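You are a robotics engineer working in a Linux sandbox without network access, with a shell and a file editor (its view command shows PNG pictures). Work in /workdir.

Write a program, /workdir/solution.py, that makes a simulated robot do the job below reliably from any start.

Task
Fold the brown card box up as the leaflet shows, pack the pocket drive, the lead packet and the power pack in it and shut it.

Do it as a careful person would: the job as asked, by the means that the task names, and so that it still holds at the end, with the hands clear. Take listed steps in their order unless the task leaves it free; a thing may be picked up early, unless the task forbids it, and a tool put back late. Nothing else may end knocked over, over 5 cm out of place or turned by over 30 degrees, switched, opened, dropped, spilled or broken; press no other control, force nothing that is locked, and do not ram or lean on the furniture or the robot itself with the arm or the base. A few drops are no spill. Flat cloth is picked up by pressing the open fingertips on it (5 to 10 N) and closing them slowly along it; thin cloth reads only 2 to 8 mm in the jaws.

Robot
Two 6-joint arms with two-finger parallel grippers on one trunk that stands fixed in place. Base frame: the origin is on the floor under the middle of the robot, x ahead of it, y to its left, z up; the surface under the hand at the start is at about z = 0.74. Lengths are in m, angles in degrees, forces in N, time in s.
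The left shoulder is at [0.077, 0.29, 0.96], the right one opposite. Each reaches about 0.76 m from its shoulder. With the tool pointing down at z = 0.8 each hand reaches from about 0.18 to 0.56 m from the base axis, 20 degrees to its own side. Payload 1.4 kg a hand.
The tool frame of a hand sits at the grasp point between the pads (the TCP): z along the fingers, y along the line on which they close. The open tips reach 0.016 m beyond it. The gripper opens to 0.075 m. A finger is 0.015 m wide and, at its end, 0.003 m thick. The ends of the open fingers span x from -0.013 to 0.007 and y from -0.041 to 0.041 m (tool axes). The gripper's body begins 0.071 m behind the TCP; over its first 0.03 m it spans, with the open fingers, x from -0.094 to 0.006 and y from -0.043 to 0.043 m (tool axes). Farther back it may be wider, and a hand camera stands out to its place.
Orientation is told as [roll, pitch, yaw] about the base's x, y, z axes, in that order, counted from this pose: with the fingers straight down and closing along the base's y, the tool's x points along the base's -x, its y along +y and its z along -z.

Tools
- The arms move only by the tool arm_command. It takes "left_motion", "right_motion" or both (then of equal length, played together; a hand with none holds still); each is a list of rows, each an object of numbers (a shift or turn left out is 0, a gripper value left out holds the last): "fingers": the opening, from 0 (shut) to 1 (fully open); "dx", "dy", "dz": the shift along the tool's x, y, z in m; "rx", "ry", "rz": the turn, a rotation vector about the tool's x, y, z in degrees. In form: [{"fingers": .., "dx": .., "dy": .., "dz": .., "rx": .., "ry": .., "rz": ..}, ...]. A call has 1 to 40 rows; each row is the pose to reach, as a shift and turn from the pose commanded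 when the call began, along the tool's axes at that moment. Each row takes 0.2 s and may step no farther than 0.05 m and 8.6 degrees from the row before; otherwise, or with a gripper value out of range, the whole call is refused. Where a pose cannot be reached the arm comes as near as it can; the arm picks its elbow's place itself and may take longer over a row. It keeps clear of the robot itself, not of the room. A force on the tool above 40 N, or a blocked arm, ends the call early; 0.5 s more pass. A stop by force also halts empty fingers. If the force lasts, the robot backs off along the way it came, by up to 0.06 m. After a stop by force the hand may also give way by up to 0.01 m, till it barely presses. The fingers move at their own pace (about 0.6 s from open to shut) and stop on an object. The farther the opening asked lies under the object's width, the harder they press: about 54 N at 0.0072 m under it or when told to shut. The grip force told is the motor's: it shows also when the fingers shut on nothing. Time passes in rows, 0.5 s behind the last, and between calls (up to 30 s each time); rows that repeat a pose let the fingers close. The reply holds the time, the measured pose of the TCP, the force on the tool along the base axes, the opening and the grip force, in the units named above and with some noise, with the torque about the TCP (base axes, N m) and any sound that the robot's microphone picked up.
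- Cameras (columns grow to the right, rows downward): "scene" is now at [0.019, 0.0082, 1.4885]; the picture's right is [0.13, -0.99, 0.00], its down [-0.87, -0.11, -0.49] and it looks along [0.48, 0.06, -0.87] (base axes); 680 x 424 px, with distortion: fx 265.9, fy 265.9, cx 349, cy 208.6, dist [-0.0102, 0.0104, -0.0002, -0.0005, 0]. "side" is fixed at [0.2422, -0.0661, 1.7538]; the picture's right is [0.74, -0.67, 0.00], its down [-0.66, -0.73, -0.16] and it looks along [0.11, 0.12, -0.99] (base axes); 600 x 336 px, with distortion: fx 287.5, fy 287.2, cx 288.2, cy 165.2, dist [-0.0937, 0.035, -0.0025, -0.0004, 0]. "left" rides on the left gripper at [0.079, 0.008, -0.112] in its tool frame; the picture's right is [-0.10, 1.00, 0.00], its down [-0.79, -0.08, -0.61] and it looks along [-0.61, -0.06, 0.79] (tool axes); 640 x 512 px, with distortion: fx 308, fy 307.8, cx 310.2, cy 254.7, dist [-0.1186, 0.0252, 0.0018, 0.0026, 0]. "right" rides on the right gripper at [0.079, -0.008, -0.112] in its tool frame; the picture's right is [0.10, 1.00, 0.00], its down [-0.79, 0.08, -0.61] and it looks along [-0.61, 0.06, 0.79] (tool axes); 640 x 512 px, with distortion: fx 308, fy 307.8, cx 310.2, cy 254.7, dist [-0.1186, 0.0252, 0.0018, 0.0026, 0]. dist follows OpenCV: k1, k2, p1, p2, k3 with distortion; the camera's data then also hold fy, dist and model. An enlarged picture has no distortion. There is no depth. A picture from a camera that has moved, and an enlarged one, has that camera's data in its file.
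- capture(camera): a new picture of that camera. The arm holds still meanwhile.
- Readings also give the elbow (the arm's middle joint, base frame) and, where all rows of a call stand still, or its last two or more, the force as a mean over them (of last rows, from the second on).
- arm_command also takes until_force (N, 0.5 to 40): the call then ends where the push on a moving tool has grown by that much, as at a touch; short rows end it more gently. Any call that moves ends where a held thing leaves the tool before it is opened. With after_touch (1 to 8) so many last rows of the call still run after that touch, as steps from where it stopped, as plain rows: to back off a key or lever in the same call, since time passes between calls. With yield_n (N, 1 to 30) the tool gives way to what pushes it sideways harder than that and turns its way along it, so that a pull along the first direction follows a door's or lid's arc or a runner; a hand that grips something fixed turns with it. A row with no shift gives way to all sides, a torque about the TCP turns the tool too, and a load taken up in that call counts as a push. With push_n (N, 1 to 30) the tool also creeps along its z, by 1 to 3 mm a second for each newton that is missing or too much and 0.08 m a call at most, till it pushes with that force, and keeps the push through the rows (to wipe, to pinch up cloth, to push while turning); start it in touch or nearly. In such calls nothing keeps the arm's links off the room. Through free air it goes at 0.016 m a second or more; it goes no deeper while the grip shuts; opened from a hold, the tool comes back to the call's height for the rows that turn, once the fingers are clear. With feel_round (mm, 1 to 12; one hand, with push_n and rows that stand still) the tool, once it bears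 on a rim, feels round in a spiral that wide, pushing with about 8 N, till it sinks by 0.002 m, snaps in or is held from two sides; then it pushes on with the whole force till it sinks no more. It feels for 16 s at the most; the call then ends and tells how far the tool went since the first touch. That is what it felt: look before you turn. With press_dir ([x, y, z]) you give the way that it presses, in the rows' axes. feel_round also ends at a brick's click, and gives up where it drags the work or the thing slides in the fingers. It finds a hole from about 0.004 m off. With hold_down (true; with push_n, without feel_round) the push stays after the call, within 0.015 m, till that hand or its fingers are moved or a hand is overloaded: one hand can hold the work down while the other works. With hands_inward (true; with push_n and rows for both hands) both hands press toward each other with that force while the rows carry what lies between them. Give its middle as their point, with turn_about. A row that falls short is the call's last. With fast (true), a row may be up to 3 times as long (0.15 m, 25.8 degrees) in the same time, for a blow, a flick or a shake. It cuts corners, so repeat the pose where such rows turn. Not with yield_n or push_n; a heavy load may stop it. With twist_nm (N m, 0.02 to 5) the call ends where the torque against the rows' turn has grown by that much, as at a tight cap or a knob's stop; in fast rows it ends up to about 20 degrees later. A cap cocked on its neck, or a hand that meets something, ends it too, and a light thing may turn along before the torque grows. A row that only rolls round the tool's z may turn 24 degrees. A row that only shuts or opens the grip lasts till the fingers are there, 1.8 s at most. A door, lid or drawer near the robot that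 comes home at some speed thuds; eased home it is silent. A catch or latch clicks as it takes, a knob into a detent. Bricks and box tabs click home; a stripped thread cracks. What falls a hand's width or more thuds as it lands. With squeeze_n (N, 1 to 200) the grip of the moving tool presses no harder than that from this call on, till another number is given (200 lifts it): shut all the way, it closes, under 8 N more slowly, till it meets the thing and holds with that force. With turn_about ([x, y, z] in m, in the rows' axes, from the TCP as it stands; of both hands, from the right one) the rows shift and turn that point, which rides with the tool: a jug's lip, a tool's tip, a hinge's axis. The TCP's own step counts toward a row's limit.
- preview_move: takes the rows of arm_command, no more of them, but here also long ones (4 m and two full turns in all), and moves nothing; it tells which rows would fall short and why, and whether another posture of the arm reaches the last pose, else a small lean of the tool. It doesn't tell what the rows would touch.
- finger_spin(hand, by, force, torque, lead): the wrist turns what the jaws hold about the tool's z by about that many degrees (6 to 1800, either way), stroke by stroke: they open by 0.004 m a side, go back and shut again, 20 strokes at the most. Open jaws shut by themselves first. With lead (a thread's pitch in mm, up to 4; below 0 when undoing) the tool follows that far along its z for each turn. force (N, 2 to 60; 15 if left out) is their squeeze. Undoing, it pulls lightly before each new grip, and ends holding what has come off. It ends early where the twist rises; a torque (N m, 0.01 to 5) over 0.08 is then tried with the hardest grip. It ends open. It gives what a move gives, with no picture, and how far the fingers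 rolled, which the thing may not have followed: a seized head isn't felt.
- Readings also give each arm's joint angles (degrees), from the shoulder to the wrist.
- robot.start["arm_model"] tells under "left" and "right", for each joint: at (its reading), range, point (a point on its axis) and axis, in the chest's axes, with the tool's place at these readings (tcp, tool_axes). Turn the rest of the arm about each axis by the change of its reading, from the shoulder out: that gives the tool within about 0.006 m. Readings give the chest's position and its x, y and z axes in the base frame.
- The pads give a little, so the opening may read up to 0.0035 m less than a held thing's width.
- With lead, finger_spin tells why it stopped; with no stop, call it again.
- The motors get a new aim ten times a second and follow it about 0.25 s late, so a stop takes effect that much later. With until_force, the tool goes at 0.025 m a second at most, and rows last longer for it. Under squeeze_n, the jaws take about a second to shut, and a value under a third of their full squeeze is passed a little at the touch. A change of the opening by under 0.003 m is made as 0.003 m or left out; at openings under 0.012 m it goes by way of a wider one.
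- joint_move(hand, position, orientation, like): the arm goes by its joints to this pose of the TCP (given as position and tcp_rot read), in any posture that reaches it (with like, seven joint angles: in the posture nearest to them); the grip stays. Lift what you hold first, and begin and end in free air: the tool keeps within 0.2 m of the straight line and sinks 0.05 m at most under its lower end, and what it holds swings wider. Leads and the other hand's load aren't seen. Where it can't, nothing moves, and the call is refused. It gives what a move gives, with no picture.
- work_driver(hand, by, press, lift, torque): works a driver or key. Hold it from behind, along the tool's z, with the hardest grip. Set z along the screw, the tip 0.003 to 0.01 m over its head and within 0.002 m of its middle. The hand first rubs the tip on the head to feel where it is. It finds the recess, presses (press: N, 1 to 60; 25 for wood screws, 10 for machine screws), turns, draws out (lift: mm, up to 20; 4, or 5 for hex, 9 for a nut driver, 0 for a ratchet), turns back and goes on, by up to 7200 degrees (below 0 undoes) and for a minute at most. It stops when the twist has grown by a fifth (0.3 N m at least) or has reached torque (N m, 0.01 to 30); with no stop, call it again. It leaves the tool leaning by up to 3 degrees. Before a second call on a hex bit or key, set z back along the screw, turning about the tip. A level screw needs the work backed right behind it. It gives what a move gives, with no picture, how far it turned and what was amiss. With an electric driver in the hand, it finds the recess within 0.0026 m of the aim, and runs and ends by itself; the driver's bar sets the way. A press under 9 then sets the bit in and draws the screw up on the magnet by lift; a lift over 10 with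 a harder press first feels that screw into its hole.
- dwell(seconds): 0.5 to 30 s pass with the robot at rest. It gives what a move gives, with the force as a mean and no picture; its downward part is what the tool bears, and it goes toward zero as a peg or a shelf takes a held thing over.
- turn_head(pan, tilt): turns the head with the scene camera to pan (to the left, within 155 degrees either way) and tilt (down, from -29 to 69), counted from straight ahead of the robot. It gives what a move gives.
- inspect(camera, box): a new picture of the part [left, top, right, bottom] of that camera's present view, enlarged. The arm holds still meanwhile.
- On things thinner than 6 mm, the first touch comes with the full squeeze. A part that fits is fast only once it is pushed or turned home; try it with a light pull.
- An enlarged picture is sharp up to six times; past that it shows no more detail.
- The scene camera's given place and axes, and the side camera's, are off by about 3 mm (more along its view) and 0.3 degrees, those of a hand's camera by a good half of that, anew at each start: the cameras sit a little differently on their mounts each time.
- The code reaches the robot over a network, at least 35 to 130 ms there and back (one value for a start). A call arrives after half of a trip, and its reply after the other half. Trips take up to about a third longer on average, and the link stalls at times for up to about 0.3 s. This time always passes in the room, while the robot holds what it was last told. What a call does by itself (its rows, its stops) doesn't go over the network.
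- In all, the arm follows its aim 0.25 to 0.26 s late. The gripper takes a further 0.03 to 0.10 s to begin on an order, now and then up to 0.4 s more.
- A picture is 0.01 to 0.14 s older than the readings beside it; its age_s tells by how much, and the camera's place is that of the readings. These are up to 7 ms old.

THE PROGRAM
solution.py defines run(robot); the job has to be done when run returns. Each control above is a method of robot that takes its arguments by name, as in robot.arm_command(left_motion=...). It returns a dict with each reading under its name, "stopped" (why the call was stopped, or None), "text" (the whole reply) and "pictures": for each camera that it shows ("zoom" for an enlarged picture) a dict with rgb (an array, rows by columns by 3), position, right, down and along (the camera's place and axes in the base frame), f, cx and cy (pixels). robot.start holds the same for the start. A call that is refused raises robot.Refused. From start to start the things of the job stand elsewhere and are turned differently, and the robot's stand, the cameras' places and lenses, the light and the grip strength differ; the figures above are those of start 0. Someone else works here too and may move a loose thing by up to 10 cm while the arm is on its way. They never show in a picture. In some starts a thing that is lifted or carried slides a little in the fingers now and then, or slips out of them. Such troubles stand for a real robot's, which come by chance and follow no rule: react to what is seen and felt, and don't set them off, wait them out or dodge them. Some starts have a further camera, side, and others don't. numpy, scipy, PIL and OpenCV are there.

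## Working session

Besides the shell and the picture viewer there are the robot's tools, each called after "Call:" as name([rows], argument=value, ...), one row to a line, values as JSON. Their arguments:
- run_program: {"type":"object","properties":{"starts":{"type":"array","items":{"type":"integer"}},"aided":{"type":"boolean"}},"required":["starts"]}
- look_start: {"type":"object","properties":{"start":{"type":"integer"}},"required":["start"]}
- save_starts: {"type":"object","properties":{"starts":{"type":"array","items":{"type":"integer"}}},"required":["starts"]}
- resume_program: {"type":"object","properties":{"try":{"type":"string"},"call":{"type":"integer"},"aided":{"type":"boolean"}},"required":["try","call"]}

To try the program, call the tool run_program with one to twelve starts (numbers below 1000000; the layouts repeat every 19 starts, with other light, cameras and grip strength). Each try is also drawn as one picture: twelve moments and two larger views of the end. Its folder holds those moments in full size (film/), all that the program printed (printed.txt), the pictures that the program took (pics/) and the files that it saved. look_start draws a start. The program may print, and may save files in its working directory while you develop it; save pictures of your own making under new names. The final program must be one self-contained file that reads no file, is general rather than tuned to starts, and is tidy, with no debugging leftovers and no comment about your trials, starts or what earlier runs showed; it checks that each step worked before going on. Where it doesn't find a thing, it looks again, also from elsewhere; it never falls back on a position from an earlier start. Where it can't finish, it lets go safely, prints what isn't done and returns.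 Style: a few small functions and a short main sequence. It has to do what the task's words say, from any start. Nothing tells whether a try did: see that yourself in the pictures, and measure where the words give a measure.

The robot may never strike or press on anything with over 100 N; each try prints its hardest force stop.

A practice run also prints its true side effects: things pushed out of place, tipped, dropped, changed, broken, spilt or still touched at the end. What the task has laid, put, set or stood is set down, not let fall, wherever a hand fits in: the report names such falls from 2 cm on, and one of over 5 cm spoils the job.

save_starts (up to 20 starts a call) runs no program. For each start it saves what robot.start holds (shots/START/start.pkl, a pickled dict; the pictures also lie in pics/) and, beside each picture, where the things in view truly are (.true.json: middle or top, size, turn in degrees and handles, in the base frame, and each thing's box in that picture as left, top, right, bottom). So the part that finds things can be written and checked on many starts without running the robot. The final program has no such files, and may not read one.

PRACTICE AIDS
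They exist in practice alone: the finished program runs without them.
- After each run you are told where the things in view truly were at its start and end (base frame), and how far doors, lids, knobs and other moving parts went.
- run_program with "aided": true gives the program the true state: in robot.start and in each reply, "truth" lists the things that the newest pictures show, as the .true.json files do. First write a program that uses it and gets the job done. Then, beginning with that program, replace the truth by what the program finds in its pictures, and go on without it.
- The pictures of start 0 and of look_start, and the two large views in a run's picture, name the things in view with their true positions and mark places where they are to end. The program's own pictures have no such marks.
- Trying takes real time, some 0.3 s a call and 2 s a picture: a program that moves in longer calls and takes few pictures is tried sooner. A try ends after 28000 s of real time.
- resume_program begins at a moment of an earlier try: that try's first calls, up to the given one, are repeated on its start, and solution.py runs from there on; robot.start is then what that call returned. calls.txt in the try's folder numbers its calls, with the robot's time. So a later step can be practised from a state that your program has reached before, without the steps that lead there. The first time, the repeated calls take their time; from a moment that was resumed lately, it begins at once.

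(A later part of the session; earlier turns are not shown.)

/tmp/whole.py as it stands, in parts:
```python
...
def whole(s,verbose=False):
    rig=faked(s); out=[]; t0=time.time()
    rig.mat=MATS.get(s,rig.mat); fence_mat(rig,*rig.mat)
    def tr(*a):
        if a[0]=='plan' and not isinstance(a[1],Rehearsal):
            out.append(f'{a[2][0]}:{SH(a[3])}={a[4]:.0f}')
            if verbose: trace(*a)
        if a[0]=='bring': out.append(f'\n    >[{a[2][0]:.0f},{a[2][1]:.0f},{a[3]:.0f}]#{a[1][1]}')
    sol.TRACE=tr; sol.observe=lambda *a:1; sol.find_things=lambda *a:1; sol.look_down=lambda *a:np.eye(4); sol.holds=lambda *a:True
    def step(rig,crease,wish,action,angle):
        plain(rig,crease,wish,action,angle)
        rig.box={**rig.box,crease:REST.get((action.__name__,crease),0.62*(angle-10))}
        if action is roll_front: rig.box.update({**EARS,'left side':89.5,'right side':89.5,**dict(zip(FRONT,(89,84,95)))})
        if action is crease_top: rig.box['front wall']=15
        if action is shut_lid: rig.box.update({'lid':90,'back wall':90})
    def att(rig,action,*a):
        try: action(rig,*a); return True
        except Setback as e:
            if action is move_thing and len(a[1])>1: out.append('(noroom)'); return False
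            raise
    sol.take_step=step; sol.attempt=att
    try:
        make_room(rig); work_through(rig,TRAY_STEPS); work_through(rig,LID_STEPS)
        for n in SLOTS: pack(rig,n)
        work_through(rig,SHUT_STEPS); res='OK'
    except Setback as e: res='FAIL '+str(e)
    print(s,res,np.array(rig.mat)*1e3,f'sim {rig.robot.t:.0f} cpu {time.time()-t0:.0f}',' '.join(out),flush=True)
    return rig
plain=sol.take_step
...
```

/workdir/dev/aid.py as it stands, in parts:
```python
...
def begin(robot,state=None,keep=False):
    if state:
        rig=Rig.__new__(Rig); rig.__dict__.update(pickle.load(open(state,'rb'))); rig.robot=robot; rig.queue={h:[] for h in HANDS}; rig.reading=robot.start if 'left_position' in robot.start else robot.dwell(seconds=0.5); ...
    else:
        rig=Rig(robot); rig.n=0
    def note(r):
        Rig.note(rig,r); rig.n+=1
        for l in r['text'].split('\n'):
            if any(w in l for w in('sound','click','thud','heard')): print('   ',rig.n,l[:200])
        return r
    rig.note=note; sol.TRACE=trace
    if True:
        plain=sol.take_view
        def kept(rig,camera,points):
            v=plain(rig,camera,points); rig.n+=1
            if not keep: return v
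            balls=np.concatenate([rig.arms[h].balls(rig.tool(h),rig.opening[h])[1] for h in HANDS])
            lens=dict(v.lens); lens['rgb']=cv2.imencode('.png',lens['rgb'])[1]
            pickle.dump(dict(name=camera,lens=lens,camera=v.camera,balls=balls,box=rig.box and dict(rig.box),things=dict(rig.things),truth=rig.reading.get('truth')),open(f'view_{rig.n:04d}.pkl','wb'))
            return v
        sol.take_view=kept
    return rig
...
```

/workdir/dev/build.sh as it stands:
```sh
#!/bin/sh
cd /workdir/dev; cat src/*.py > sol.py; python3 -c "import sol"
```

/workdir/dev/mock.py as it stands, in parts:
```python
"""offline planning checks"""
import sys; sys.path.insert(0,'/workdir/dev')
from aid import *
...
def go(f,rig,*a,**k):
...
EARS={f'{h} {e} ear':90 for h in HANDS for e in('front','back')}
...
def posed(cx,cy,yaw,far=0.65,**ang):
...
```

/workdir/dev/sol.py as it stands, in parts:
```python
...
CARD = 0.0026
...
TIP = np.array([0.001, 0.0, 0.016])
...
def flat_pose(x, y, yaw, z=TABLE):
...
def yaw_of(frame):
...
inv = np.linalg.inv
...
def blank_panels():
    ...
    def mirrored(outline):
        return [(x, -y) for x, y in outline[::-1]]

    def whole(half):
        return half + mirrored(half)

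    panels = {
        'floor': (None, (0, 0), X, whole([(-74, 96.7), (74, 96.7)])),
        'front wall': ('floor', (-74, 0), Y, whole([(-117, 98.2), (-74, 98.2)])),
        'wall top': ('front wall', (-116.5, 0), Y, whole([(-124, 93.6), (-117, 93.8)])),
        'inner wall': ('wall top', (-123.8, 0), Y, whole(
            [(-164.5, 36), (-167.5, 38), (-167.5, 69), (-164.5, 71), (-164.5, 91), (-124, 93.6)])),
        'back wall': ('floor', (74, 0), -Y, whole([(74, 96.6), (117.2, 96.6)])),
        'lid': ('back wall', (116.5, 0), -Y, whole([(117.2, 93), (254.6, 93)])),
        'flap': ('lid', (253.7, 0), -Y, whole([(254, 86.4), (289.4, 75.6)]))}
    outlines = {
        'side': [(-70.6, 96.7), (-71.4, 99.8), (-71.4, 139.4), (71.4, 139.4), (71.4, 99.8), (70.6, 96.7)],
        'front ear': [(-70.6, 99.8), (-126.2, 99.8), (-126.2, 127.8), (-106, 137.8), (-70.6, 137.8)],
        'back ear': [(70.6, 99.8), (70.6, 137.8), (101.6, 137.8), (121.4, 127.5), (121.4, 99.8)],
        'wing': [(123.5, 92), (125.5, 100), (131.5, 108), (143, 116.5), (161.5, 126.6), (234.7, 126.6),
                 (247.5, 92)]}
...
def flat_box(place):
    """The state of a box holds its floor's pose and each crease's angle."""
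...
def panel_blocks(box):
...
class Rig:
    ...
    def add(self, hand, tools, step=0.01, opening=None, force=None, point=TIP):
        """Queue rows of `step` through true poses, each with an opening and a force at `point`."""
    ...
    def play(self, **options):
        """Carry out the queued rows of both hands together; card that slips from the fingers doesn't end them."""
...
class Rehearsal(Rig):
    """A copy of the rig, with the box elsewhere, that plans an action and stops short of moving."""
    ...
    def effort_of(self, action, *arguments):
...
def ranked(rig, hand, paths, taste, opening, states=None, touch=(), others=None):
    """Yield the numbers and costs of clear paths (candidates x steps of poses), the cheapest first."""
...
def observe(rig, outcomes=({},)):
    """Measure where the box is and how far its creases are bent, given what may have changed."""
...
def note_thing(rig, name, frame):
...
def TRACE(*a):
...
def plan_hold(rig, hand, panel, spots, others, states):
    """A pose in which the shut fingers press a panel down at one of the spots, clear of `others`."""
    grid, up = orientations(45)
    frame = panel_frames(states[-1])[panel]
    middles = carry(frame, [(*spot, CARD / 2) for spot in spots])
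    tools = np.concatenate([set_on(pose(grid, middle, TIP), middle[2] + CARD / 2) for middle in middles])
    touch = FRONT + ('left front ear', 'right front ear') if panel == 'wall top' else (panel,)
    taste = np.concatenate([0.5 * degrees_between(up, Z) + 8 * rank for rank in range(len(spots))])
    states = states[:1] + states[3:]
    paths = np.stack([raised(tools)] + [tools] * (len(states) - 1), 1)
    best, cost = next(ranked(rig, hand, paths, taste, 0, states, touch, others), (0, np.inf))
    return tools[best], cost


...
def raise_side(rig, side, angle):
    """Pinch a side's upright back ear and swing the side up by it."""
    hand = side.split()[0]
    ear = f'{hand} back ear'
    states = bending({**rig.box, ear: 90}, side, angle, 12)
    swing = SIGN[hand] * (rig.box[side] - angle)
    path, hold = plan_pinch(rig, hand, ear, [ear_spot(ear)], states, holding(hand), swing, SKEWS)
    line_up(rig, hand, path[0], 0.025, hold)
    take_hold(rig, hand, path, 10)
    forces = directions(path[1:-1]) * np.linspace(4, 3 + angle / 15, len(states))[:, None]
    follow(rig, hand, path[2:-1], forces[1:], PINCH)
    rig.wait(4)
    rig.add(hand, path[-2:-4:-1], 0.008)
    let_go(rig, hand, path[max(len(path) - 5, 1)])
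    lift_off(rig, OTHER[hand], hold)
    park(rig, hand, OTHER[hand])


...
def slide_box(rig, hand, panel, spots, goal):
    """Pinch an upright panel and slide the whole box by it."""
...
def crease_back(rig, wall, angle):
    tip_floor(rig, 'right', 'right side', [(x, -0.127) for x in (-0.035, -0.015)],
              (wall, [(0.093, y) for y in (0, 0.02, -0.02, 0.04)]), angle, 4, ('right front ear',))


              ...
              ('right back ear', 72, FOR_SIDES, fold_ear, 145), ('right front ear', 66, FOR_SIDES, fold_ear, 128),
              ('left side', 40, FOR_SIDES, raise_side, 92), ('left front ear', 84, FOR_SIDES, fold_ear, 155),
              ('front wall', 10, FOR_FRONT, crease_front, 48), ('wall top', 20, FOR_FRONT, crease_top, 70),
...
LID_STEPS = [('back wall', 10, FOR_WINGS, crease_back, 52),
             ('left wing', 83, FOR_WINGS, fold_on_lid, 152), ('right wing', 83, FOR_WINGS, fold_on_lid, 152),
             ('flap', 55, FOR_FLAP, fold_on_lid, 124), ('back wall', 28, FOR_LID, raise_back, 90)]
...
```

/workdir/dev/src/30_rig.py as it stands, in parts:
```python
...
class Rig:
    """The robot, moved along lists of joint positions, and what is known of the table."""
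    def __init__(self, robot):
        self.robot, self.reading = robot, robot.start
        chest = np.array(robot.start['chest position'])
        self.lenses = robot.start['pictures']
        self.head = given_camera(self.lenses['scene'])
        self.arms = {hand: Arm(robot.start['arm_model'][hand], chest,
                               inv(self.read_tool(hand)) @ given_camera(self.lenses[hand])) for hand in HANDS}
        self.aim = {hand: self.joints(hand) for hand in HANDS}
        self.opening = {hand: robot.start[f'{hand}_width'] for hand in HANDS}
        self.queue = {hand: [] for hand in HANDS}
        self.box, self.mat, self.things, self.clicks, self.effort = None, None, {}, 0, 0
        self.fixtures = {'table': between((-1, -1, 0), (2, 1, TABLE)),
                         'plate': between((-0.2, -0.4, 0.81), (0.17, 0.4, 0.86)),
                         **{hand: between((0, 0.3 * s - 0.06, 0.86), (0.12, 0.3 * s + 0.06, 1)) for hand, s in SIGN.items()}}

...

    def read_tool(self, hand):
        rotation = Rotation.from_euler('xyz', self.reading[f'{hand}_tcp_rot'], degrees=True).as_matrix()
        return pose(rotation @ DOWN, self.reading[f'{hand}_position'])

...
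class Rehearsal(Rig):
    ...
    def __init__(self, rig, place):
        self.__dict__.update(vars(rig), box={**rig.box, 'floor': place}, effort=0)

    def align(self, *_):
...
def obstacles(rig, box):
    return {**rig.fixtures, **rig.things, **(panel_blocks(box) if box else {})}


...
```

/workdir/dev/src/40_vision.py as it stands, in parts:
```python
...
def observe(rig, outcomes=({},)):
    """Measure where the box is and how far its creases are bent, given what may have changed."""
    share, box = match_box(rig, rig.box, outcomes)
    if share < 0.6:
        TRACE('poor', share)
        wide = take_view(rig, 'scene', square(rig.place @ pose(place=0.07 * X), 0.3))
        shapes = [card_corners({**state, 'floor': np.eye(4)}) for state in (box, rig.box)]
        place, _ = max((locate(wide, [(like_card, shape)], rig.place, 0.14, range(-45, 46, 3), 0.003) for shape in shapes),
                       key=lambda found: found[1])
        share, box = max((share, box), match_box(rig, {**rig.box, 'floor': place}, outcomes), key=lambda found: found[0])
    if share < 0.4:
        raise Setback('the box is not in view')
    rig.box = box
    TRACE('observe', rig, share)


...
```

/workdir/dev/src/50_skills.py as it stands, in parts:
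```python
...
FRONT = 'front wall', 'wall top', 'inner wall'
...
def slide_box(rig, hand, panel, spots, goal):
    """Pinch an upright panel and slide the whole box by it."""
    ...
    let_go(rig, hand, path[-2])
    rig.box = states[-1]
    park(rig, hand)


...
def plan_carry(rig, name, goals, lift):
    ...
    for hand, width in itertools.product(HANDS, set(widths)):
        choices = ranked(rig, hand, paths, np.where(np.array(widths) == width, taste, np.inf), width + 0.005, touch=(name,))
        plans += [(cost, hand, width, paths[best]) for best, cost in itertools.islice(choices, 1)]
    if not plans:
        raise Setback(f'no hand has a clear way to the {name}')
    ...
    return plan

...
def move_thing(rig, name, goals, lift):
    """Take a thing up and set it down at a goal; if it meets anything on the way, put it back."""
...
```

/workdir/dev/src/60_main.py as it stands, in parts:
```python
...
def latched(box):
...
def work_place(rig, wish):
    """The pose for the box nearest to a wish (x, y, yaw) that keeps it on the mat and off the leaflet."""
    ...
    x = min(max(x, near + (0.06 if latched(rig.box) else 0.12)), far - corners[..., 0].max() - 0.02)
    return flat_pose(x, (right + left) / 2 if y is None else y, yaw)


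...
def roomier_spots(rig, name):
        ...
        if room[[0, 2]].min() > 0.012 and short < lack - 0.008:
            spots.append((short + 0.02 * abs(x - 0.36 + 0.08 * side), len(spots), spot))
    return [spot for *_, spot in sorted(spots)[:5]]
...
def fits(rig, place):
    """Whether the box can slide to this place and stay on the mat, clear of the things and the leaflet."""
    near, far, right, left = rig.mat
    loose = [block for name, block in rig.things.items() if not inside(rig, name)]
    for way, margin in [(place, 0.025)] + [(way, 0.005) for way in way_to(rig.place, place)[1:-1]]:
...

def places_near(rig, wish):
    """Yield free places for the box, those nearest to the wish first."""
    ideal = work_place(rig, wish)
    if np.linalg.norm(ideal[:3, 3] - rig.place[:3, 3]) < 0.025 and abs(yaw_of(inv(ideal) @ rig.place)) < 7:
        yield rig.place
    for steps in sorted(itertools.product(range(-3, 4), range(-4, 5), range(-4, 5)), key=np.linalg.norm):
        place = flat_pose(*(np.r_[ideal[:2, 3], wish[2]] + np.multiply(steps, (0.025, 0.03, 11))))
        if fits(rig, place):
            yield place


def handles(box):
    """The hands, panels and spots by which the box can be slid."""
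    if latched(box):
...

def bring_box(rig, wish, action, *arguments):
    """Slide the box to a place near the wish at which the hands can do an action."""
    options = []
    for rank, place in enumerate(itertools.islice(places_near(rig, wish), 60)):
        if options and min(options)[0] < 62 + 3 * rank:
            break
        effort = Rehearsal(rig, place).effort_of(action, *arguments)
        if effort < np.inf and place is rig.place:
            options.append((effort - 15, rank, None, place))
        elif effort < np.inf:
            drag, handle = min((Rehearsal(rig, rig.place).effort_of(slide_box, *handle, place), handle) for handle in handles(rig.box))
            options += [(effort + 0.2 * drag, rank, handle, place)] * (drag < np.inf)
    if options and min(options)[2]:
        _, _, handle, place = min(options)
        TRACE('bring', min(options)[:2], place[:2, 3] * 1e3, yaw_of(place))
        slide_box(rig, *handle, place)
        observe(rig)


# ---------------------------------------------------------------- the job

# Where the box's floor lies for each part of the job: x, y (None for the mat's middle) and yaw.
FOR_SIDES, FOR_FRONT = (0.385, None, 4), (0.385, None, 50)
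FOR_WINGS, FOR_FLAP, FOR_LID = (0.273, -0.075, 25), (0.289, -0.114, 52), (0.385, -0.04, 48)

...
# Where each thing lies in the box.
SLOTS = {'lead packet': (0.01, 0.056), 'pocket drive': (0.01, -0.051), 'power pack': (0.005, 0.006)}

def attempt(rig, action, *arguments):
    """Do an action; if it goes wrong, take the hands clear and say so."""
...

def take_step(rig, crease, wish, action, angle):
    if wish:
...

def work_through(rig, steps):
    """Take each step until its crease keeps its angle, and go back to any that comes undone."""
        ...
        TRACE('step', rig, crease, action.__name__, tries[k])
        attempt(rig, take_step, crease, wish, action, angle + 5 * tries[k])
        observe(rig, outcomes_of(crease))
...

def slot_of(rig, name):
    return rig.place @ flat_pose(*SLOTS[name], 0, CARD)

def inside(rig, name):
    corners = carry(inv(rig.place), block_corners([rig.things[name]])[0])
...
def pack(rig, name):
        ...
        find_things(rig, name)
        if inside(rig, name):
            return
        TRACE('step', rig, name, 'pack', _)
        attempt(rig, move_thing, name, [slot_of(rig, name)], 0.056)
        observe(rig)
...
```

```bash
cd /workdir; python - <<'E'
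p='dev/src/60_main.py'; s=open(p).read()
a=s.index("def bring_box("); b=s.index("# ---------------------------------------------------------------- the job")
s=s[:a]+'''def bring_box(rig, wish, action, *arguments):
    """Slide the box to a place near the wish at which the hands can do an action."""
    least, slide = np.inf, None
    for rank, place in enumerate(itertools.islice(places_near(rig, wish), 60)):
        if least < 62 + 3 * rank:
            break
        effort = Rehearsal(rig, place).effort_of(action, *arguments)
        if place is rig.place:
            least = effort - 15
        elif effort < least:
            drag, handle = min((Rehearsal(rig, rig.place).effort_of(slide_box, *handle, place), handle) for handle in handles(rig.box))
            if effort + 0.2 * drag < least:
                least, slide = effort + 0.2 * drag, (*handle, place)
    if slide:
        TRACE('bring', rank, slide[3][:2, 3] * 1e3, yaw_of(slide[3]))
        slide_box(rig, *slide)
        observe(rig)


'''+s[b:]
open(p,'w').write(s)
E
sed -i 's/#{a\[1\]\[1\]}/#{a[1]}/' /tmp/whole.py; sh dev/build.sh; export OMP_NUM_THREADS=1; time (timeout 560 python /tmp/whole.py 0,3,7,13,1 > /tmp/a.txt 2>&1 & timeout 560 python /tmp/whole.py 2,6,9,15,10 > /tmp/b.txt 2>&1; wait); cat /tmp/a.txt /tmp/b.txt
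```

```text
0 FAIL something blocks the right hand [ 181.2  698.  -249.   229. ] sim 415 cpu 39 r:pd=14 r:lp=10 l:lbe=9 l:lbe=38 
    >[383,-10,4]#1 l:lbe=1 l:lbe=33 r:rs=41 r:rbe=36 r:rfe=28 l:lbe=37 l:lfe=25 
    >[385,-10,39]#1 l:lbe=1 l:lbe=58 
    >[410,-40,50]#6 l:lbe=1 r:iw=47 
    >[385,-40,50]#1 r:lbe=1 r:fw=7 l:lbe=21 
    >[273,-75,25]#1 r:rs=5 r:rs=35 l:lw=79 r:rw=86
3 FAIL something blocks the left hand [ 296.7  800.  -347.   149. ] sim 431 cpu 33 r:pd=34 r:lp=8 l:pp=31 (noroom) (noroom) l:lbe=27 l:lbe=48 
    >[417,-99,4]#2 r:lbe=21 l:lbe=62 r:rs=42 r:rbe=36 r:rfe=37 l:lbe=45 l:lfe=23 
    >[417,-129,50]#1 l:lbe=10 l:lbe=35 
    >[417,-129,50]#1 r:lbe=1 r:iw=44 
    >[417,-129,50]#1 r:lbe=1 r:fw=0 l:lbe=21 
    >[357,-75,25]#1 l:ls=0 r:rs=36 
    >[357,-105,14]#6 l:ls=0 l:lw=79
7 FAIL something blocks the left hand [ 239.1  745.  -295.   169. ] sim 200 cpu 17 r:pd=9 r:lp=25 l:pp=15 l:lbe=0 l:lbe=28 
    >[385,-63,4]#1 l:lbe=1 l:lbe=40 r:rs=40 r:rbe=30 r:rfe=31 l:lbe=42
13 FAIL something blocks the right hand [ 236.9  745.  -154.   348. ] sim 454 cpu 42 r:pd=14 r:lp=36 l:pp=58 (noroom) (noroom) l:lbe=8 l:lbe=33 
    >[385,97,4]#1 l:lbe=1 l:lbe=31 r:rs=40 r:rbe=38 r:rfe=28 l:lbe=44 l:lfe=28 
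    >[385,67,50]#1 l:lbe=1 l:lbe=49 
    >[385,67,50]#1 l:lbe=1 r:iw=48 
    >[385,67,50]#1 l:lbe=1 r:fw=7 l:lbe=23 
    >[297,-45,36]#1 l:ls=0 r:rs=34 
    >[297,-45,36]#4 l:ls=0 l:lw=72 
    >[297,15,25]#12 l:ls=0 r:rw=94
1 FAIL something blocks the left hand [ 137.7  640.  -246.   252. ] sim 407 cpu 40 r:pd=3 r:lp=16 l:pp=17 l:lbe=0 l:lbe=32 
    >[325,3,4]#1 l:lbe=1 l:lbe=27 r:rs=40 r:rbe=25 r:rfe=45 l:lbe=40 l:lfe=55 
    >[339,3,39]#2 l:lbe=1 l:lbe=58 
    >[364,-27,50]#2 l:lbe=1 r:iw=66 
    >[364,-27,50]#1 r:lbe=1 r:fw=21 l:lbe=23 
    >[273,-75,25]#1 r:rs=5 r:rs=35 l:lw=78
2 FAIL something blocks the left hand [ 139.3  636.  -297.   199. ] sim 392 cpu 40 r:pd=3 r:lp=10 l:pp=11 l:lbe=0 l:lbe=26 l:lbe=28 r:rs=41 r:rbe=25 r:rfe=71 l:lbe=35 l:lfe=66 
    >[335,-49,39]#1 l:lbe=1 l:lbe=52 
    >[335,-79,50]#4 r:lbe=1 r:iw=71 
    >[360,-79,50]#1 r:lbe=1 r:fw=24 l:lbe=23 
    >[273,-75,25]#1 r:rs=0 r:rs=35 l:lw=79
6 FAIL something blocks the left hand [ 124.7  651.  -195.   305. ] sim 402 cpu 42 r:pd=10 r:lp=28 l:pp=13 l:lbe=0 l:lbe=26 
    >[336,55,4]#1 l:lbe=1 l:lbe=30 r:rs=40 r:rbe=30 r:rfe=43 l:lbe=40 l:lfe=48 
    >[350,55,39]#2 l:lbe=1 l:lbe=64 
    >[375,25,50]#1 l:lbe=1 r:iw=61 
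    >[375,25,50]#1 l:lbe=1 r:fw=14 l:lbe=23 
    >[273,-75,25]#1 r:rs=5 r:rs=35 l:lw=78
9 FAIL something blocks the left hand [ 156.   643.9 -345.   151. ] sim 200 cpu 18 r:pd=6 r:lp=1 l:pp=7 l:lbe=9 l:lbe=32 
    >[329,-97,4]#1 l:lbe=1 l:lbe=33 r:rs=41 r:rbe=25 r:rfe=44 l:lbe=38
15 FAIL the hands have no clear way to the inner wall [ 138.8  639.  -136.   346. ] sim 258 cpu 78 l:pp=55 l:lbe=0 l:lbe=26 
    >[324,105,4]#1 l:lbe=1 l:lbe=32 r:rs=40 r:rbe=36 r:rfe=47 l:lbe=40 l:lfe=57 
    >[313,165,6]#24 l:lbe=1 l:lbe=160
10 FAIL something blocks the left hand [ 223.9  748.  -302.   200. ] sim 204 cpu 22 r:pd=1 r:lp=39 l:pp=3 l:lbe=15 l:lbe=33 
    >[385,-51,4]#1 l:lbe=1 l:lbe=38 r:rs=39 r:rbe=36 r:rfe=29 l:lbe=42
real	3m20.700s
user	6m3.271s
sys	0m5.222s
```

```bash
cd /workdir; cat > /tmp/maps.py <<'E'
import sys; sys.path.insert(0,'/workdir/dev')
from mock import *
S1={HANDLE:91}; S2={**S1,'right side':81,'right back ear':83}; S3={**S2,'right front ear':73,'left side':50}; S4={**S3,'left front ear':90}
TR={**EARS,'left side':89.5,'right side':89.5,**dict(zip(FRONT,(89,84,95)))}
OPS={'rfe':(S2,fold_ear,'right front ear',128),'lfe':(S3,fold_ear,'left front ear',155),'fw':(S4,crease_front,'front wall',48),'wt':({**S4,'front wall':20},crease_top,'wall top',70),
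 'roll':({**S4,'front wall':15,'wall top':33},roll_front,'inner wall',90),'bw':(TR,crease_back,'back wall',52),'lw':({**TR,'back wall':16},fold_on_lid,'left wing',152),
 'rw':({**TR,'back wall':16,'left wing':88},fold_on_lid,'right wing',152),'flap':({**TR,'back wall':16,'left wing':88,'right wing':88},fold_on_lid,'flap',124),
 'raise':({**TR,'back wall':16,'left wing':88,'right wing':88,'flap':70},raise_back,'back wall',90),'shut':({**TR,'back wall':38,'left wing':88,'right wing':88,'flap':70},shut_lid,'lid',90)}
L=lambda k:list(map(float,sys.argv[k].split(',')))
base=posed(0.38,0,0,far=0.9); sol.TRACE=lambda *a:0
for op in sys.argv[1].split(','):
    ang,action,*args=OPS[op]; print(op,'x=',L(3),'| y=',L(4))
    for yaw in L(2):
        out=[]
        for y in L(4):
            base.box={**flat_box(base.place),**ang}
            out.append(''.join(f'{min(Rehearsal(base,flat_pose(x,y,yaw)).effort_of(action,*args),999):4.0f}'.replace('999','  -') for x in L(3)))
        print(f'{yaw:4.0f}',' |'.join(out),flush=True)
E
export OMP_NUM_THREADS=1; time (timeout 580 python /tmp/maps.py fw,wt,roll 35,50,65,80 0.32,0.35,0.385,0.42 -0.1,-0.04,0.02,0.08 > /tmp/a.txt 2>&1 & timeout 580 python /tmp/maps.py lw,rw,flap 20,40,60,80 0.28,0.32,0.36 -0.16,-0.1,-0.04,0.02 > /tmp/b.txt 2>&1; wait); cat /tmp/a.txt /tmp/b.txt
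```

```text
fw x= [0.32, 0.35, 0.385, 0.42] | y= [-0.1, -0.04, 0.02, 0.08]
  35   65  59  39  39 |  74  51  44  40 |  74  67  42  39 | 102  74  54  52
  50  116  43  43  35 | 101  64  40  40 |  88  73  43  43 | 101  44  43  43
  65    -   -   -  34 |   -   -  81  40 |   -   -  57  49 | 125  86  64  49
  80    -   -   -   - |   -   -   -   - |   -   -   -   - |   -   -   -  68
wt x= [0.32, 0.35, 0.385, 0.42] | y= [-0.1, -0.04, 0.02, 0.08]
  35    - 123  76  63 |   - 141  81  74 |   - 164  86  69 |   - 154  81  65
  50   73  59  50  40 |  80  65  48  36 |  90  73  47  37 | 106  72  47  36
  65   54  43  39  43 |  50  41  37  39 |  50  36  37  37 |  50  36  32  32
  80   39  39  43  45 |  32  37  37  39 |  32  32  32  32 |  32  32  32  32
roll x= [0.32, 0.35, 0.385, 0.42] | y= [-0.1, -0.04, 0.02, 0.08]
  35    -   -  31  22 |   -   -  22  22 |   -   -  26  24 |   -   -  25  24
  50   71  29  22  22 |  70  24  22  22 |  64  24  22  22 |  58  25  24  22
  65   60  50  24  22 |  60  47  24  22 |  60  47  25  22 |  47  42  24  23
  80   54  49  36  24 |  60  56  45  24 |  60  57  47  24 |  60  53  44  24
lw x= [0.28, 0.32, 0.36] | y= [-0.16, -0.1, -0.04, 0.02]
  20   71  78  80 |  68  78  80 |  73  80  84 |  98 102 105
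  40   71  71  76 |  78  76  78 |  85  81  84 | 132 122 112
  60   91  84  76 |  99  86  83 | 140 130 107 |   - 217 141
  80    -   - 150 |   -   - 138 |   -   -   - |   -   -   -
rw x= [0.28, 0.32, 0.36] | y= [-0.16, -0.1, -0.04, 0.02]
  20   90 101 115 |  88  97 108 |  83  92  99 |  83  87 103
  40   98 126   - |  98 118   - |  98 127   - | 103 133   -
  60  132 188   - | 165 188   - | 169 203   - | 176   -   -
  80    -   -   - |   -   -   - |   -   -   - |   -   -   -
flap x= [0.28, 0.32, 0.36] | y= [-0.16, -0.1, -0.04, 0.02]
  20   99 114   - |  99 105   - |  99 112   - | 111 143   -
  40   51  51  71 |  45  51  71 |  50  62  89 |  61  86 107
  60   53  51  53 |  54  54  54 |  54  56  59 |  68  74  83
  80   54  48  48 |  48  48  48 |  54  56  56 |   -   -   -
real	1m59.059s
user	3m27.612s
sys	0m3.136s
```

```bash
cd /workdir; python - <<'E'
p='dev/src/60_main.py'; s=open(p).read()
a=s.index("def places_near("); b=s.index("def handles(")
s=s[:a]+'''def places_near(rig, wish):
    """Yield free places for the box and their distance from the wish in strides: its own if near, then the nearest."""
    stride, ideal = np.array([0.025, 0.03, 13]), work_place(rig, wish)
    ideal, now = (np.r_[place[:2, 3], yaw_of(place)] for place in (ideal, rig.place))
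    if np.linalg.norm((now - ideal) / stride) < 3:
        yield rig.place, np.linalg.norm((now - ideal) / stride)
    for steps in sorted(itertools.product(range(-3, 4), range(-4, 5), range(-4, 5)), key=np.linalg.norm):
        place = flat_pose(*(ideal + stride * steps))
        if fits(rig, place):
            yield place, np.linalg.norm(steps)


'''+s[b:]
a=s.index("def bring_box("); b=s.index("    if slide:")
s=s[:a]+'''def bring_box(rig, wish, action, *arguments):
    """Slide the box to a place near the wish at which the hands can do an action."""
    least, slide = np.inf, None
    for rank, (place, distance) in enumerate(itertools.islice(places_near(rig, wish), 70)):
        if least < 50 + 4 * rank:
            break
        effort = Rehearsal(rig, place).effort_of(action, *arguments) + 4 * distance
        if place is rig.place:
            least = effort - 15
        elif effort < least:
            drag, handle = min((Rehearsal(rig, rig.place).effort_of(slide_box, *handle, place), handle) for handle in handles(rig.box))
            if effort + 0.2 * drag < least:
                least, slide = effort + 0.2 * drag, (*handle, place)
'''+s[b:]
s=s.replace("""    return flat_pose(x, (right + left) / 2 if y is None else y, yaw)
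""","""    return flat_pose(x, y + (0.4 if latched(rig.box) else 0.9) * (right + left) / 2, yaw)
""")
s=s.replace("""# Where the box's floor lies for each part of the job: x, y (None for the mat's middle) and yaw.
FOR_SIDES, FOR_FRONT = (0.385, None, 4), (0.385, None, 50)
FOR_WINGS, FOR_FLAP, FOR_LID = (0.273, -0.075, 25), (0.289, -0.114, 52), (0.385, -0.04, 48)""","""# Where the box's floor best lies for each part of the job: x, y and yaw.
FOR_SIDES, FOR_FRONT = (0.385, 0, 4), (0.385, -0.02, 53)
FOR_WINGS, FOR_FLAP, FOR_LID = (0.28, -0.06, 20), (0.3, -0.09, 53), (0.385, -0.03, 48)""")
s=s.replace("abs(x - 0.36 + 0.08 * side)","abs(x - 0.36 + 0.09 * side)")
open(p,'w').write(s)
p='/tmp/whole.py'; s=open(p).read()
s=s.replace("    sol.take_step=step;","""    def fol(rig,hand,path,forces,points=TIP,openings=None,stride=3):
        rig.add(hand,path,0.008,openings); rig.play()
    sol.follow=fol; sol.take_step=step;""").replace("f'\\n    >[","f'>[")
open(p,'w').write(s)
E
sh dev/build.sh; export OMP_NUM_THREADS=1; (python /tmp/whole.py 0,3,7,13,1,4,5,8,11,12 > /tmp/a.txt 2>&1 &  python /tmp/whole.py 2,6,9,15,10,14,16,17,18 > /tmp/b.txt 2>&1 &) ; sleep 500; cat /tmp/a.txt /tmp/b.txt
```

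```text
0 FAIL no hand has a clear way to the pocket drive [ 181.2  698.  -249.   229. ] sim 480 cpu 66 r:pd=14 r:lp=14 l:pp=5 l:lbe=9 l:lbe=38 l:lbe=44 r:rs=37 r:rbe=25 r:rfe=55 l:lbe=39 l:lfe=27 >[385,-29,27]#1 l:lbe=1 l:lbe=44 >[410,-59,53]#6 l:lbe=1 r:iw=43 r:fw=10 l:lbe=21 >[280,-64,20]#1 l:ls=0 r:rs=38 l:lw=68 r:rw=91 >[300,-94,66]#2 r:rs=0 l:flap=53 >[385,-34,48]#1 r:rs=5 l:lid=19 r:lp=73
3 FAIL no hand has a clear way to the pocket drive [ 296.7  800.  -347.   149. ] sim 493 cpu 53 r:pd=34 r:lp=8 l:pp=34 (noroom) (noroom) l:lbe=27 l:lbe=48 >[417,-89,4]#3 r:lbe=21 l:lbe=57 r:rs=39 r:rbe=37 r:rfe=36 l:lbe=44 l:lfe=23 >[417,-139,53]#1 l:lbe=10 l:lbe=41 r:iw=46 r:fw=0 l:lbe=21 >[357,-100,20]#1 l:ls=0 r:rs=39 l:lw=87 r:rw=104 >[357,-130,53]#2 l:ls=0 l:flap=55 l:lid=15 r:lp=74
7 FAIL no hand has a clear way to the lead packet [ 239.1  745.  -295.   169. ] sim 466 cpu 58 r:pd=9 r:lp=25 l:pp=15 l:lbe=0 l:lbe=28 l:lbe=47 r:rs=39 >[385,-57,4]#2 l:lbe=1 r:rbe=32 r:rfe=30 l:lbe=42 l:lfe=27 >[385,-107,53]#1 l:lbe=1 l:lbe=48 r:iw=47 r:fw=1 l:lbe=21 >[299,-85,20]#1 l:ls=0 r:rs=38 l:lw=82 r:rw=88 >[300,-115,53]#2 r:rs=0 l:flap=54 >[385,-85,48]#1 r:rs=0 l:lid=17
13 FAIL no hand has a clear way to the lead packet [ 236.9  745.  -154.   348. ] sim 464 cpu 54 r:pd=36 r:lp=36 l:pp=48 l:lbe=8 l:lbe=33 l:lbe=32 r:rs=42 r:rbe=51 r:rfe=21 l:lbe=43 l:lfe=32 >[385,67,53]#1 l:lbe=1 l:lbe=48 r:iw=38 r:fw=1 l:lbe=23 >[297,-21,20]#1 l:ls=0 r:rs=38 l:lw=76 r:rw=106 >[300,-51,53]#2 r:rs=0 l:flap=56 >[385,9,48]#1 l:ls=1 l:lid=16
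1 FAIL no hand has a clear way to the pocket drive [ 137.7  640.  -246.   252. ] sim 496 cpu 82 r:pd=8 r:lp=15 l:pp=16 l:lbe=0 l:lbe=32 l:lbe=27 r:rs=44 r:rbe=24 >[325,3,4]#2 l:lbe=1 r:rfe=45 l:lbe=40 l:lfe=49 >[345,13,40]#4 l:lbe=1 l:lbe=57 >[395,-47,66]#7 l:lbe=1 r:iw=37 r:fw=0 l:lbe=22 >[280,-59,20]#1 r:ls=0 r:rs=38 l:lw=78 >[255,-29,20]#10 r:rs=0 r:rw=83 >[300,-89,66]#2 r:rs=0 l:flap=51 >[385,-29,48]#1 r:rs=5 l:lid=44 r:lp=69
4 FAIL no hand has a clear way to the pocket drive [ 192.4  696.  -301.   197. ] sim 486 cpu 50 r:pd=12 r:lp=11 l:pp=12 l:lbe=18 l:lbe=40 >[381,-47,4]#2 l:lbe=1 l:lbe=36 r:rs=40 r:rbe=31 r:rfe=30 l:lbe=39 l:lfe=25 >[385,-67,53]#1 l:lbe=1 l:lbe=48 r:iw=76 r:fw=1 l:lbe=21 >[280,-81,20]#1 l:ls=0 r:rs=35 l:lw=68 r:rw=88 >[300,-111,53]#2 r:rs=0 l:flap=54 >[385,-51,48]#1 r:ls=1 l:lid=20 r:lp=69
5 FAIL no hand has a clear way to the pocket drive [ 211.1  700.  -302.   162. ] sim 483 cpu 66 r:pd=11 r:lp=7 l:pp=80 l:lbe=12 l:lbe=33 l:lbe=45 r:rs=43 r:rbe=28 r:rfe=34 l:lbe=41 l:lfe=22 >[385,-53,27]#3 l:lbe=1 l:lbe=44 >[410,-113,53]#6 l:lbe=2 r:iw=48 r:fw=10 l:lbe=21 >[280,-88,20]#1 l:ls=0 r:rs=33 l:lw=76 r:rw=88 >[300,-118,53]#2 r:rs=0 l:flap=50 >[385,-88,48]#1 r:rs=0 l:lid=19 r:lp=71
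2 FAIL no hand has a clear way to the lead packet [ 139.3  636.  -297.   199. ] sim 472 cpu 76 r:pd=11 r:lp=10 l:pp=10 l:lbe=0 l:lbe=26 l:lbe=28 r:rs=41 r:rbe=25 r:rfe=71 l:lbe=35 l:lfe=66 >[341,-64,40]#2 l:lbe=1 l:lbe=50 >[366,-94,66]#5 l:lbe=1 r:iw=42 >[366,-94,53]#2 l:lbe=1 r:fw=17 l:lbe=22 >[280,-80,20]#1 l:ls=0 r:rs=35 l:lw=75 r:rw=95 >[300,-110,53]#2 r:rs=0 l:flap=55 >[381,-50,48]#1 r:ls=1 l:lid=47
6 FAIL no hand has a clear way to the pocket drive [ 124.7  651.  -195.   305. ] sim 503 cpu 88 r:pd=15 r:lp=28 l:pp=16 l:lbe=0 l:lbe=26 l:lbe=27 r:rs=36 r:rbe=24 >[336,50,4]#2 l:lbe=1 r:rfe=44 l:lbe=41 l:lfe=48 >[356,60,40]#5 l:lbe=1 l:lbe=61 >[381,-0,66]#7 l:lbe=1 r:iw=33 r:fw=10 l:lbe=25 >[280,-8,20]#1 l:ls=0 r:rs=46 l:lw=80 r:rw=93 >[275,-38,66]#3 l:rs=0 l:flap=51 >[385,-8,48]#1 r:rs=5 l:lid=24 r:lp=73
9 FAIL no hand has a clear way to the pocket drive [ 156.   643.9 -345.   151. ] sim 493 cpu 60 r:pd=11 r:lp=9 l:pp=7 l:lbe=9 l:lbe=32 l:lbe=39 r:rs=41 r:rbe=24 >[329,-87,4]#2 l:lbe=1 r:rfe=43 l:lbe=36 l:lfe=52 >[349,-107,40]#2 r:lbe=1 l:lbe=50 >[399,-137,66]#6 r:lbe=1 r:iw=43 r:fw=0 l:lbe=22 >[280,-99,20]#1 r:ls=0 r:rs=33 l:lw=80 r:rw=95 >[300,-129,53]#2 r:rs=0 l:flap=50 >[385,-99,48]#1 r:rs=0 l:lid=45 r:lp=69
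15 FAIL no hand has a clear way to the pocket drive [ 138.8  639.  -136.   346. ] sim 518 cpu 90 r:pd=11 r:lp=14 l:pp=53 l:lbe=0 l:lbe=26 l:lbe=27 r:rs=38 r:rbe=42 r:rfe=38 l:lbe=40 >[324,95,4]#2 l:lbe=1 l:lfe=55 >[344,105,40]#7 l:lbe=1 l:lbe=67 >[369,45,66]#6 l:lbe=1 r:iw=35 r:fw=10 l:lbe=27 >[280,42,20]#1 l:ls=0 r:rs=46 l:lw=80 >[255,42,33]#14 l:rs=0 r:rw=95 >[300,12,66]#4 l:rs=0 l:flap=57 >[384,12,48]#1 r:rs=5 l:lid=30 r:lp=73
10 FAIL no hand has a clear way to the lead packet [ 223.9  748.  -302.   200. ] sim 460 cpu 52 r:pd=1 r:lp=39 l:pp=3 l:lbe=15 l:lbe=33 l:lbe=49 r:rs=44 r:rbe=28 r:rfe=33 l:lbe=43 l:lfe=21 >[385,-66,53]#1 l:lbe=5 l:lbe=48 r:iw=43 r:fw=1 l:lbe=21 >[284,-80,20]#1 l:ls=0 r:rs=36 l:lw=68 r:rw=88 >[300,-110,53]#2 r:rs=0 l:flap=54 >[385,-50,48]#1 r:ls=1 l:lid=17
14 FAIL no hand has a clear way to the pocket drive [ 183.7  712.  -246.   256. ] sim 457 cpu 54 r:pd=17 l:pp=7 l:lbe=0 l:lbe=27 l:lbe=26 r:rs=41 r:rbe=40 r:rfe=29 l:lbe=37 l:lfe=42 >[385,-15,53]#1 l:lbe=1 l:lbe=41 r:iw=73 r:fw=1 l:lbe=21 >[280,-58,20]#1 l:ls=0 r:rs=38 l:lw=69 >[255,-58,33]#11 r:rs=0 r:rw=87 l:flap=54 >[385,-28,48]#1 r:rs=5 l:lid=19 r:lp=82
```

```bash
cd /workdir; pkill -f whole.py; python - <<'E'
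p='dev/src/50_skills.py'; s=open(p).read()
s=s.replace("""        choices = ranked(rig, hand, paths, np.where(np.array(widths) == width, taste, np.inf), width + 0.005, touch=(name,))
""","""        choices = ranked(rig, hand, paths, np.where(np.array(widths) == width, taste, np.inf), width + 0.005,
                         touch=(name, 'left side', 'right side'))
""")
open(p,'w').write(s)
p='dev/src/60_main.py'; s=open(p).read()
s=s.replace("if np.linalg.norm((now - ideal) / stride) < 3:","if np.linalg.norm((now - ideal) / stride) < 2.1:")
s=s.replace("SLOTS = {'lead packet': (0.01, 0.056), 'pocket drive': (0.01, -0.051), 'power pack': (0.005, 0.006)}","SLOTS = {'lead packet': (0.008, 0.056), 'pocket drive': (0.008, -0.05), 'power pack': (0.005, 0.006)}")
open(p,'w').write(s)
E
sh dev/build.sh; cat > /tmp/t14.py <<'E'
import sys; sys.path.insert(0,'/workdir/dev')
from mock import *
TR={**EARS,'left side':89.5,'right side':89.5,**dict(zip(FRONT,(89,84,95))),'back wall':38,'left wing':88,'right wing':88,'flap':70}
sol.look_down=lambda *a:np.eye(4); sol.holds=lambda *a:True
for x,y,yaw in ((0.385,-0.03,48),(0.385,-0.09,48),(0.385,0.02,48),(0.357,-0.13,53),(0.385,-0.03,20)):
    rig=posed(x,y,yaw,**TR); print(x,y,yaw)
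    for n,p in zip(SLOTS,((0.33,y-0.24),(0.45,y-0.24),(0.27,y+0.28))): note_thing(rig,n,flat_pose(*p,0))
    for n in SLOTS:
        go(move_thing,rig,n,[slot_of(rig,n)],0.056); print('      inside',inside(rig,n))
E
python /tmp/t14.py
```

```text
0.385 -0.03 48
  plan r lp 13 up -17,0 cam -98,0 tip 8,56,9 | False
grip lead packet 42.0 0.00
      sim 17s cpu 0.1
      inside True
  plan r pd 13 up -17,0 cam -98,0 tip 8,-50,9 | False
grip pocket drive 54.0 0.00
      sim 16s cpu 0.1
      inside True
  plan l pp 30 up 0,9 cam 0,100 tip 5,6,8 | False
grip power pack 60.0 0.00
      sim 16s cpu 0.1
      inside True
0.385 -0.09 48
  plan r lp 13 up -17,0 cam -98,0 tip 8,56,9 | False
grip lead packet 42.0 0.00
      sim 16s cpu 0.1
      inside True
  plan r pd 13 up -17,0 cam -98,0 tip 8,-50,9 | False
grip pocket drive 54.0 0.00
      sim 15s cpu 0.1
      inside True
  plan r pp 50 up 0,-34 cam 0,-94 tip 5,8,9 | False
grip power pack 60.0 0.00
      sim 19s cpu 0.1
      inside True
0.385 0.02 48
  plan r lp 13 up -17,0 cam -98,0 tip 8,56,9 | False
grip lead packet 42.0 0.00
      sim 17s cpu 0.1
      inside True
  plan r pd 13 up -17,0 cam -98,0 tip 8,-50,9 | False
grip pocket drive 54.0 0.00
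      sim 16s cpu 0.1
      inside True
  plan l pp 23 up 0,0 cam 0,100 tip 5,7,8 | False
grip power pack 60.0 0.00
      sim 16s cpu 0.1
      inside True
0.357 -0.13 53
  plan r lp 13 up -17,0 cam -98,0 tip 8,56,9 | False
grip lead packet 42.0 0.00
      sim 16s cpu 0.1
      inside True
  plan r pd 13 up -17,0 cam -98,0 tip 8,-50,9 | False
grip pocket drive 54.0 0.00
      sim 15s cpu 0.1
      inside True
  SETBACK no hand has a clear way to the power pack
      inside False
0.385 -0.03 20
  plan r lp 10 up -17,0 cam -98,0 tip 8,56,9 | False
grip lead packet 42.0 0.00
      sim 17s cpu 0.1
      inside True
  plan r pd 10 up -17,0 cam -98,0 tip 8,-50,9 | False
grip pocket drive 54.0 0.00
      sim 15s cpu 0.1
      inside True
  plan l pp 27 up 0,9 cam 0,100 tip 5,6,8 | False
grip power pack 60.0 0.00
      sim 16s cpu 0.1
      inside True
```

```bash
cd /workdir; python - <<'E'
p='dev/src/30_rig.py'; s=open(p).read()
s=s.replace("self.box, self.mat, self.things, self.clicks, self.effort = None, None, {}, 0, 0","self.box, self.mat, self.things, self.packed, self.clicks, self.effort = None, None, {}, set(), 0, 0")
s=s.replace('''    def read_tool(self, hand):''','''    def set_box(self, box):
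        """Take on a new state of the box; what is packed goes along with it."""
        change, self.box = box['floor'] @ inv(self.place), box
        self.things = {name: (change @ frame if name in self.packed else frame, half)
                       for name, (frame, half) in self.things.items()}

    def read_tool(self, hand):''')
s=s.replace("""        self.__dict__.update(vars(rig), box={**rig.box, 'floor': place}, effort=0)
""","""        vars(self).update(vars(rig), effort=0)
        self.set_box({**rig.box, 'floor': place})
""")
s=s.replace("""    return {**rig.fixtures, **rig.things, **(panel_blocks(box) if box else {})}""","""    change = box['floor'] @ inv(rig.place)
    packed = {name: (change @ rig.things[name][0], rig.things[name][1]) for name in rig.packed}
    return {**rig.fixtures, **rig.things, **packed, **panel_blocks(box)}""")
open(p,'w').write(s)
p='dev/src/40_vision.py'; s=open(p).read()
s=s.replace("""    rig.box = box
    TRACE('observe'""","""    rig.set_box(box)
    TRACE('observe'""")
open(p,'w').write(s)
p='dev/src/50_skills.py'; s=open(p).read()
s=s.replace("    rig.box = states[-1]\n","    rig.set_box(states[-1])\n")
open(p,'w').write(s)
p='dev/src/60_main.py'; s=open(p).read()
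s=s.replace("if not inside(rig, name)]","if name not in rig.packed]")
a=s.index("def take_step("); b=s.index("def work_through(")
s=s[:a]+'''def take_step(rig, wish, action, *arguments):
    if wish:
        bring_box(rig, wish, action, *arguments)
    action(rig, *arguments)


'''+s[b:]
s=s.replace("attempt(rig, take_step, crease, wish, action, angle + 5 * tries[k])","attempt(rig, take_step, wish, action, crease, angle + 5 * tries[k])")
a=s.index("def slot_of("); b=s.index("def inside(")
s=s[:a]+'''def lay_in(rig, name):
    move_thing(rig, name, [rig.place @ flat_pose(*SLOTS[name], 0, CARD)], 0.056)


'''+s[b:]
s=s.replace("""        if inside(rig, name):
            return
""","""        if inside(rig, name):
            return rig.packed.add(name)
""").replace("attempt(rig, move_thing, name, [slot_of(rig, name)], 0.056)","attempt(rig, take_step, FOR_LID, lay_in, name)")
open(p,'w').write(s)
p='/tmp/whole.py'; s=open(p).read()
s=s.replace("""    def step(rig,crease,wish,action,angle):
        plain(rig,crease,wish,action,angle)
""","""    def step(rig,wish,action,crease,*angle):
        plain(rig,wish,action,crease,*angle)
        if not angle: return
        angle=angle[0]
""")
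open(p,'w').write(s)
p='dev/aid.py'; s=open(p).read()
s=s.replace("rig=Rig.__new__(Rig); rig.__dict__.update(","rig=Rig.__new__(Rig); rig.packed=set(); rig.effort=0; rig.__dict__.update(")
open(p,'w').write(s)
E
sh dev/build.sh; export OMP_NUM_THREADS=1; cat >> /tmp/whole.py <<'E'
    import resource; print('rss',resource.getrusage(resource.RUSAGE_SELF).ru_maxrss/1e3)
E
time (python /tmp/whole.py 0,3 > /tmp/a.txt 2>&1 &  python /tmp/whole.py 15,2 > /tmp/b.txt 2>&1; wait); cat /tmp/a.txt /tmp/b.txt; free -m; df -h /workdir | tail -1
```

```text
0 FAIL no hand has a clear way to the pocket drive [ 181.2  698.  -249.   229. ] sim 483 cpu 69 r:pd=14 r:lp=14 l:pp=5 l:lbe=9 l:lbe=38 l:lbe=44 r:rs=37 r:rbe=25 r:rfe=55 l:lbe=39 l:lfe=27 >[385,-29,27]#1 l:lbe=1 l:lbe=44 >[410,-59,53]#6 l:lbe=1 r:iw=43 r:fw=10 l:lbe=21 >[280,-64,20]#1 l:ls=0 r:rs=38 l:lw=68 r:rw=91 >[300,-64,53]#2 r:rs=0 l:flap=55 >[385,-34,48]#1 l:ls=1 l:lid=19 r:lp=13
3 OK [ 296.7  800.  -347.   149. ] sim 565 cpu 58 r:pd=34 r:lp=8 l:pp=34 (noroom) (noroom) l:lbe=27 l:lbe=48 >[417,-89,4]#3 r:lbe=21 l:lbe=57 r:rs=39 r:rbe=37 r:rfe=36 l:lbe=44 l:lfe=23 >[417,-139,53]#1 l:lbe=10 l:lbe=41 r:iw=46 r:fw=0 l:lbe=21 >[357,-100,20]#1 l:ls=0 r:rs=39 l:lw=87 r:rw=104 >[357,-160,53]#2 r:ls=0 l:flap=50 >[385,-100,48]#1 l:ls=0 l:lid=17 r:lp=13 r:pd=33 r:pp=54 l:lid=43
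rss 202.216
15 OK [ 138.8  639.  -136.   346. ] sim 581 cpu 99 r:pd=11 r:lp=14 l:pp=53 l:lbe=0 l:lbe=26 l:lbe=27 r:rs=38 r:rbe=42 r:rfe=38 l:lbe=40 >[324,95,4]#2 l:lbe=1 l:lfe=55 >[344,105,40]#7 l:lbe=1 l:lbe=67 >[369,45,66]#6 l:lbe=1 r:iw=35 r:fw=10 l:lbe=27 >[280,42,20]#1 l:ls=0 r:rs=46 l:lw=80 >[255,42,33]#14 l:rs=0 r:rw=95 >[300,12,66]#4 l:rs=0 l:flap=57 >[384,12,48]#1 r:rs=5 l:lid=30 r:lp=14 l:pd=62 l:pp=31 l:lid=34
2 FAIL no hand has a clear way to the lead packet [ 139.3  636.  -297.   199. ] sim 470 cpu 77 r:pd=11 r:lp=10 l:pp=10 l:lbe=0 l:lbe=26 l:lbe=28 r:rs=41 r:rbe=25 r:rfe=71 l:lbe=35 l:lfe=66 >[341,-64,40]#2 l:lbe=1 l:lbe=50 >[366,-94,66]#5 l:lbe=1 r:iw=42 >[366,-94,53]#2 l:lbe=1 r:fw=17 l:lbe=22 >[280,-80,20]#1 l:ls=0 r:rs=35 l:lw=75 r:rw=95 >[275,-110,53]#2 r:rs=0 l:flap=50 >[381,-50,48]#1 r:rs=5 l:lid=47
rss 204.42
               total        used        free      shared  buff/cache   available
Mem:            3984         329        3627          13         250        3655
Swap:              0           0           0
/dev/vda        252G  2.7G   79G   4% /
real	2m55.715s
user	4m56.582s
sys	0m4.241s
```

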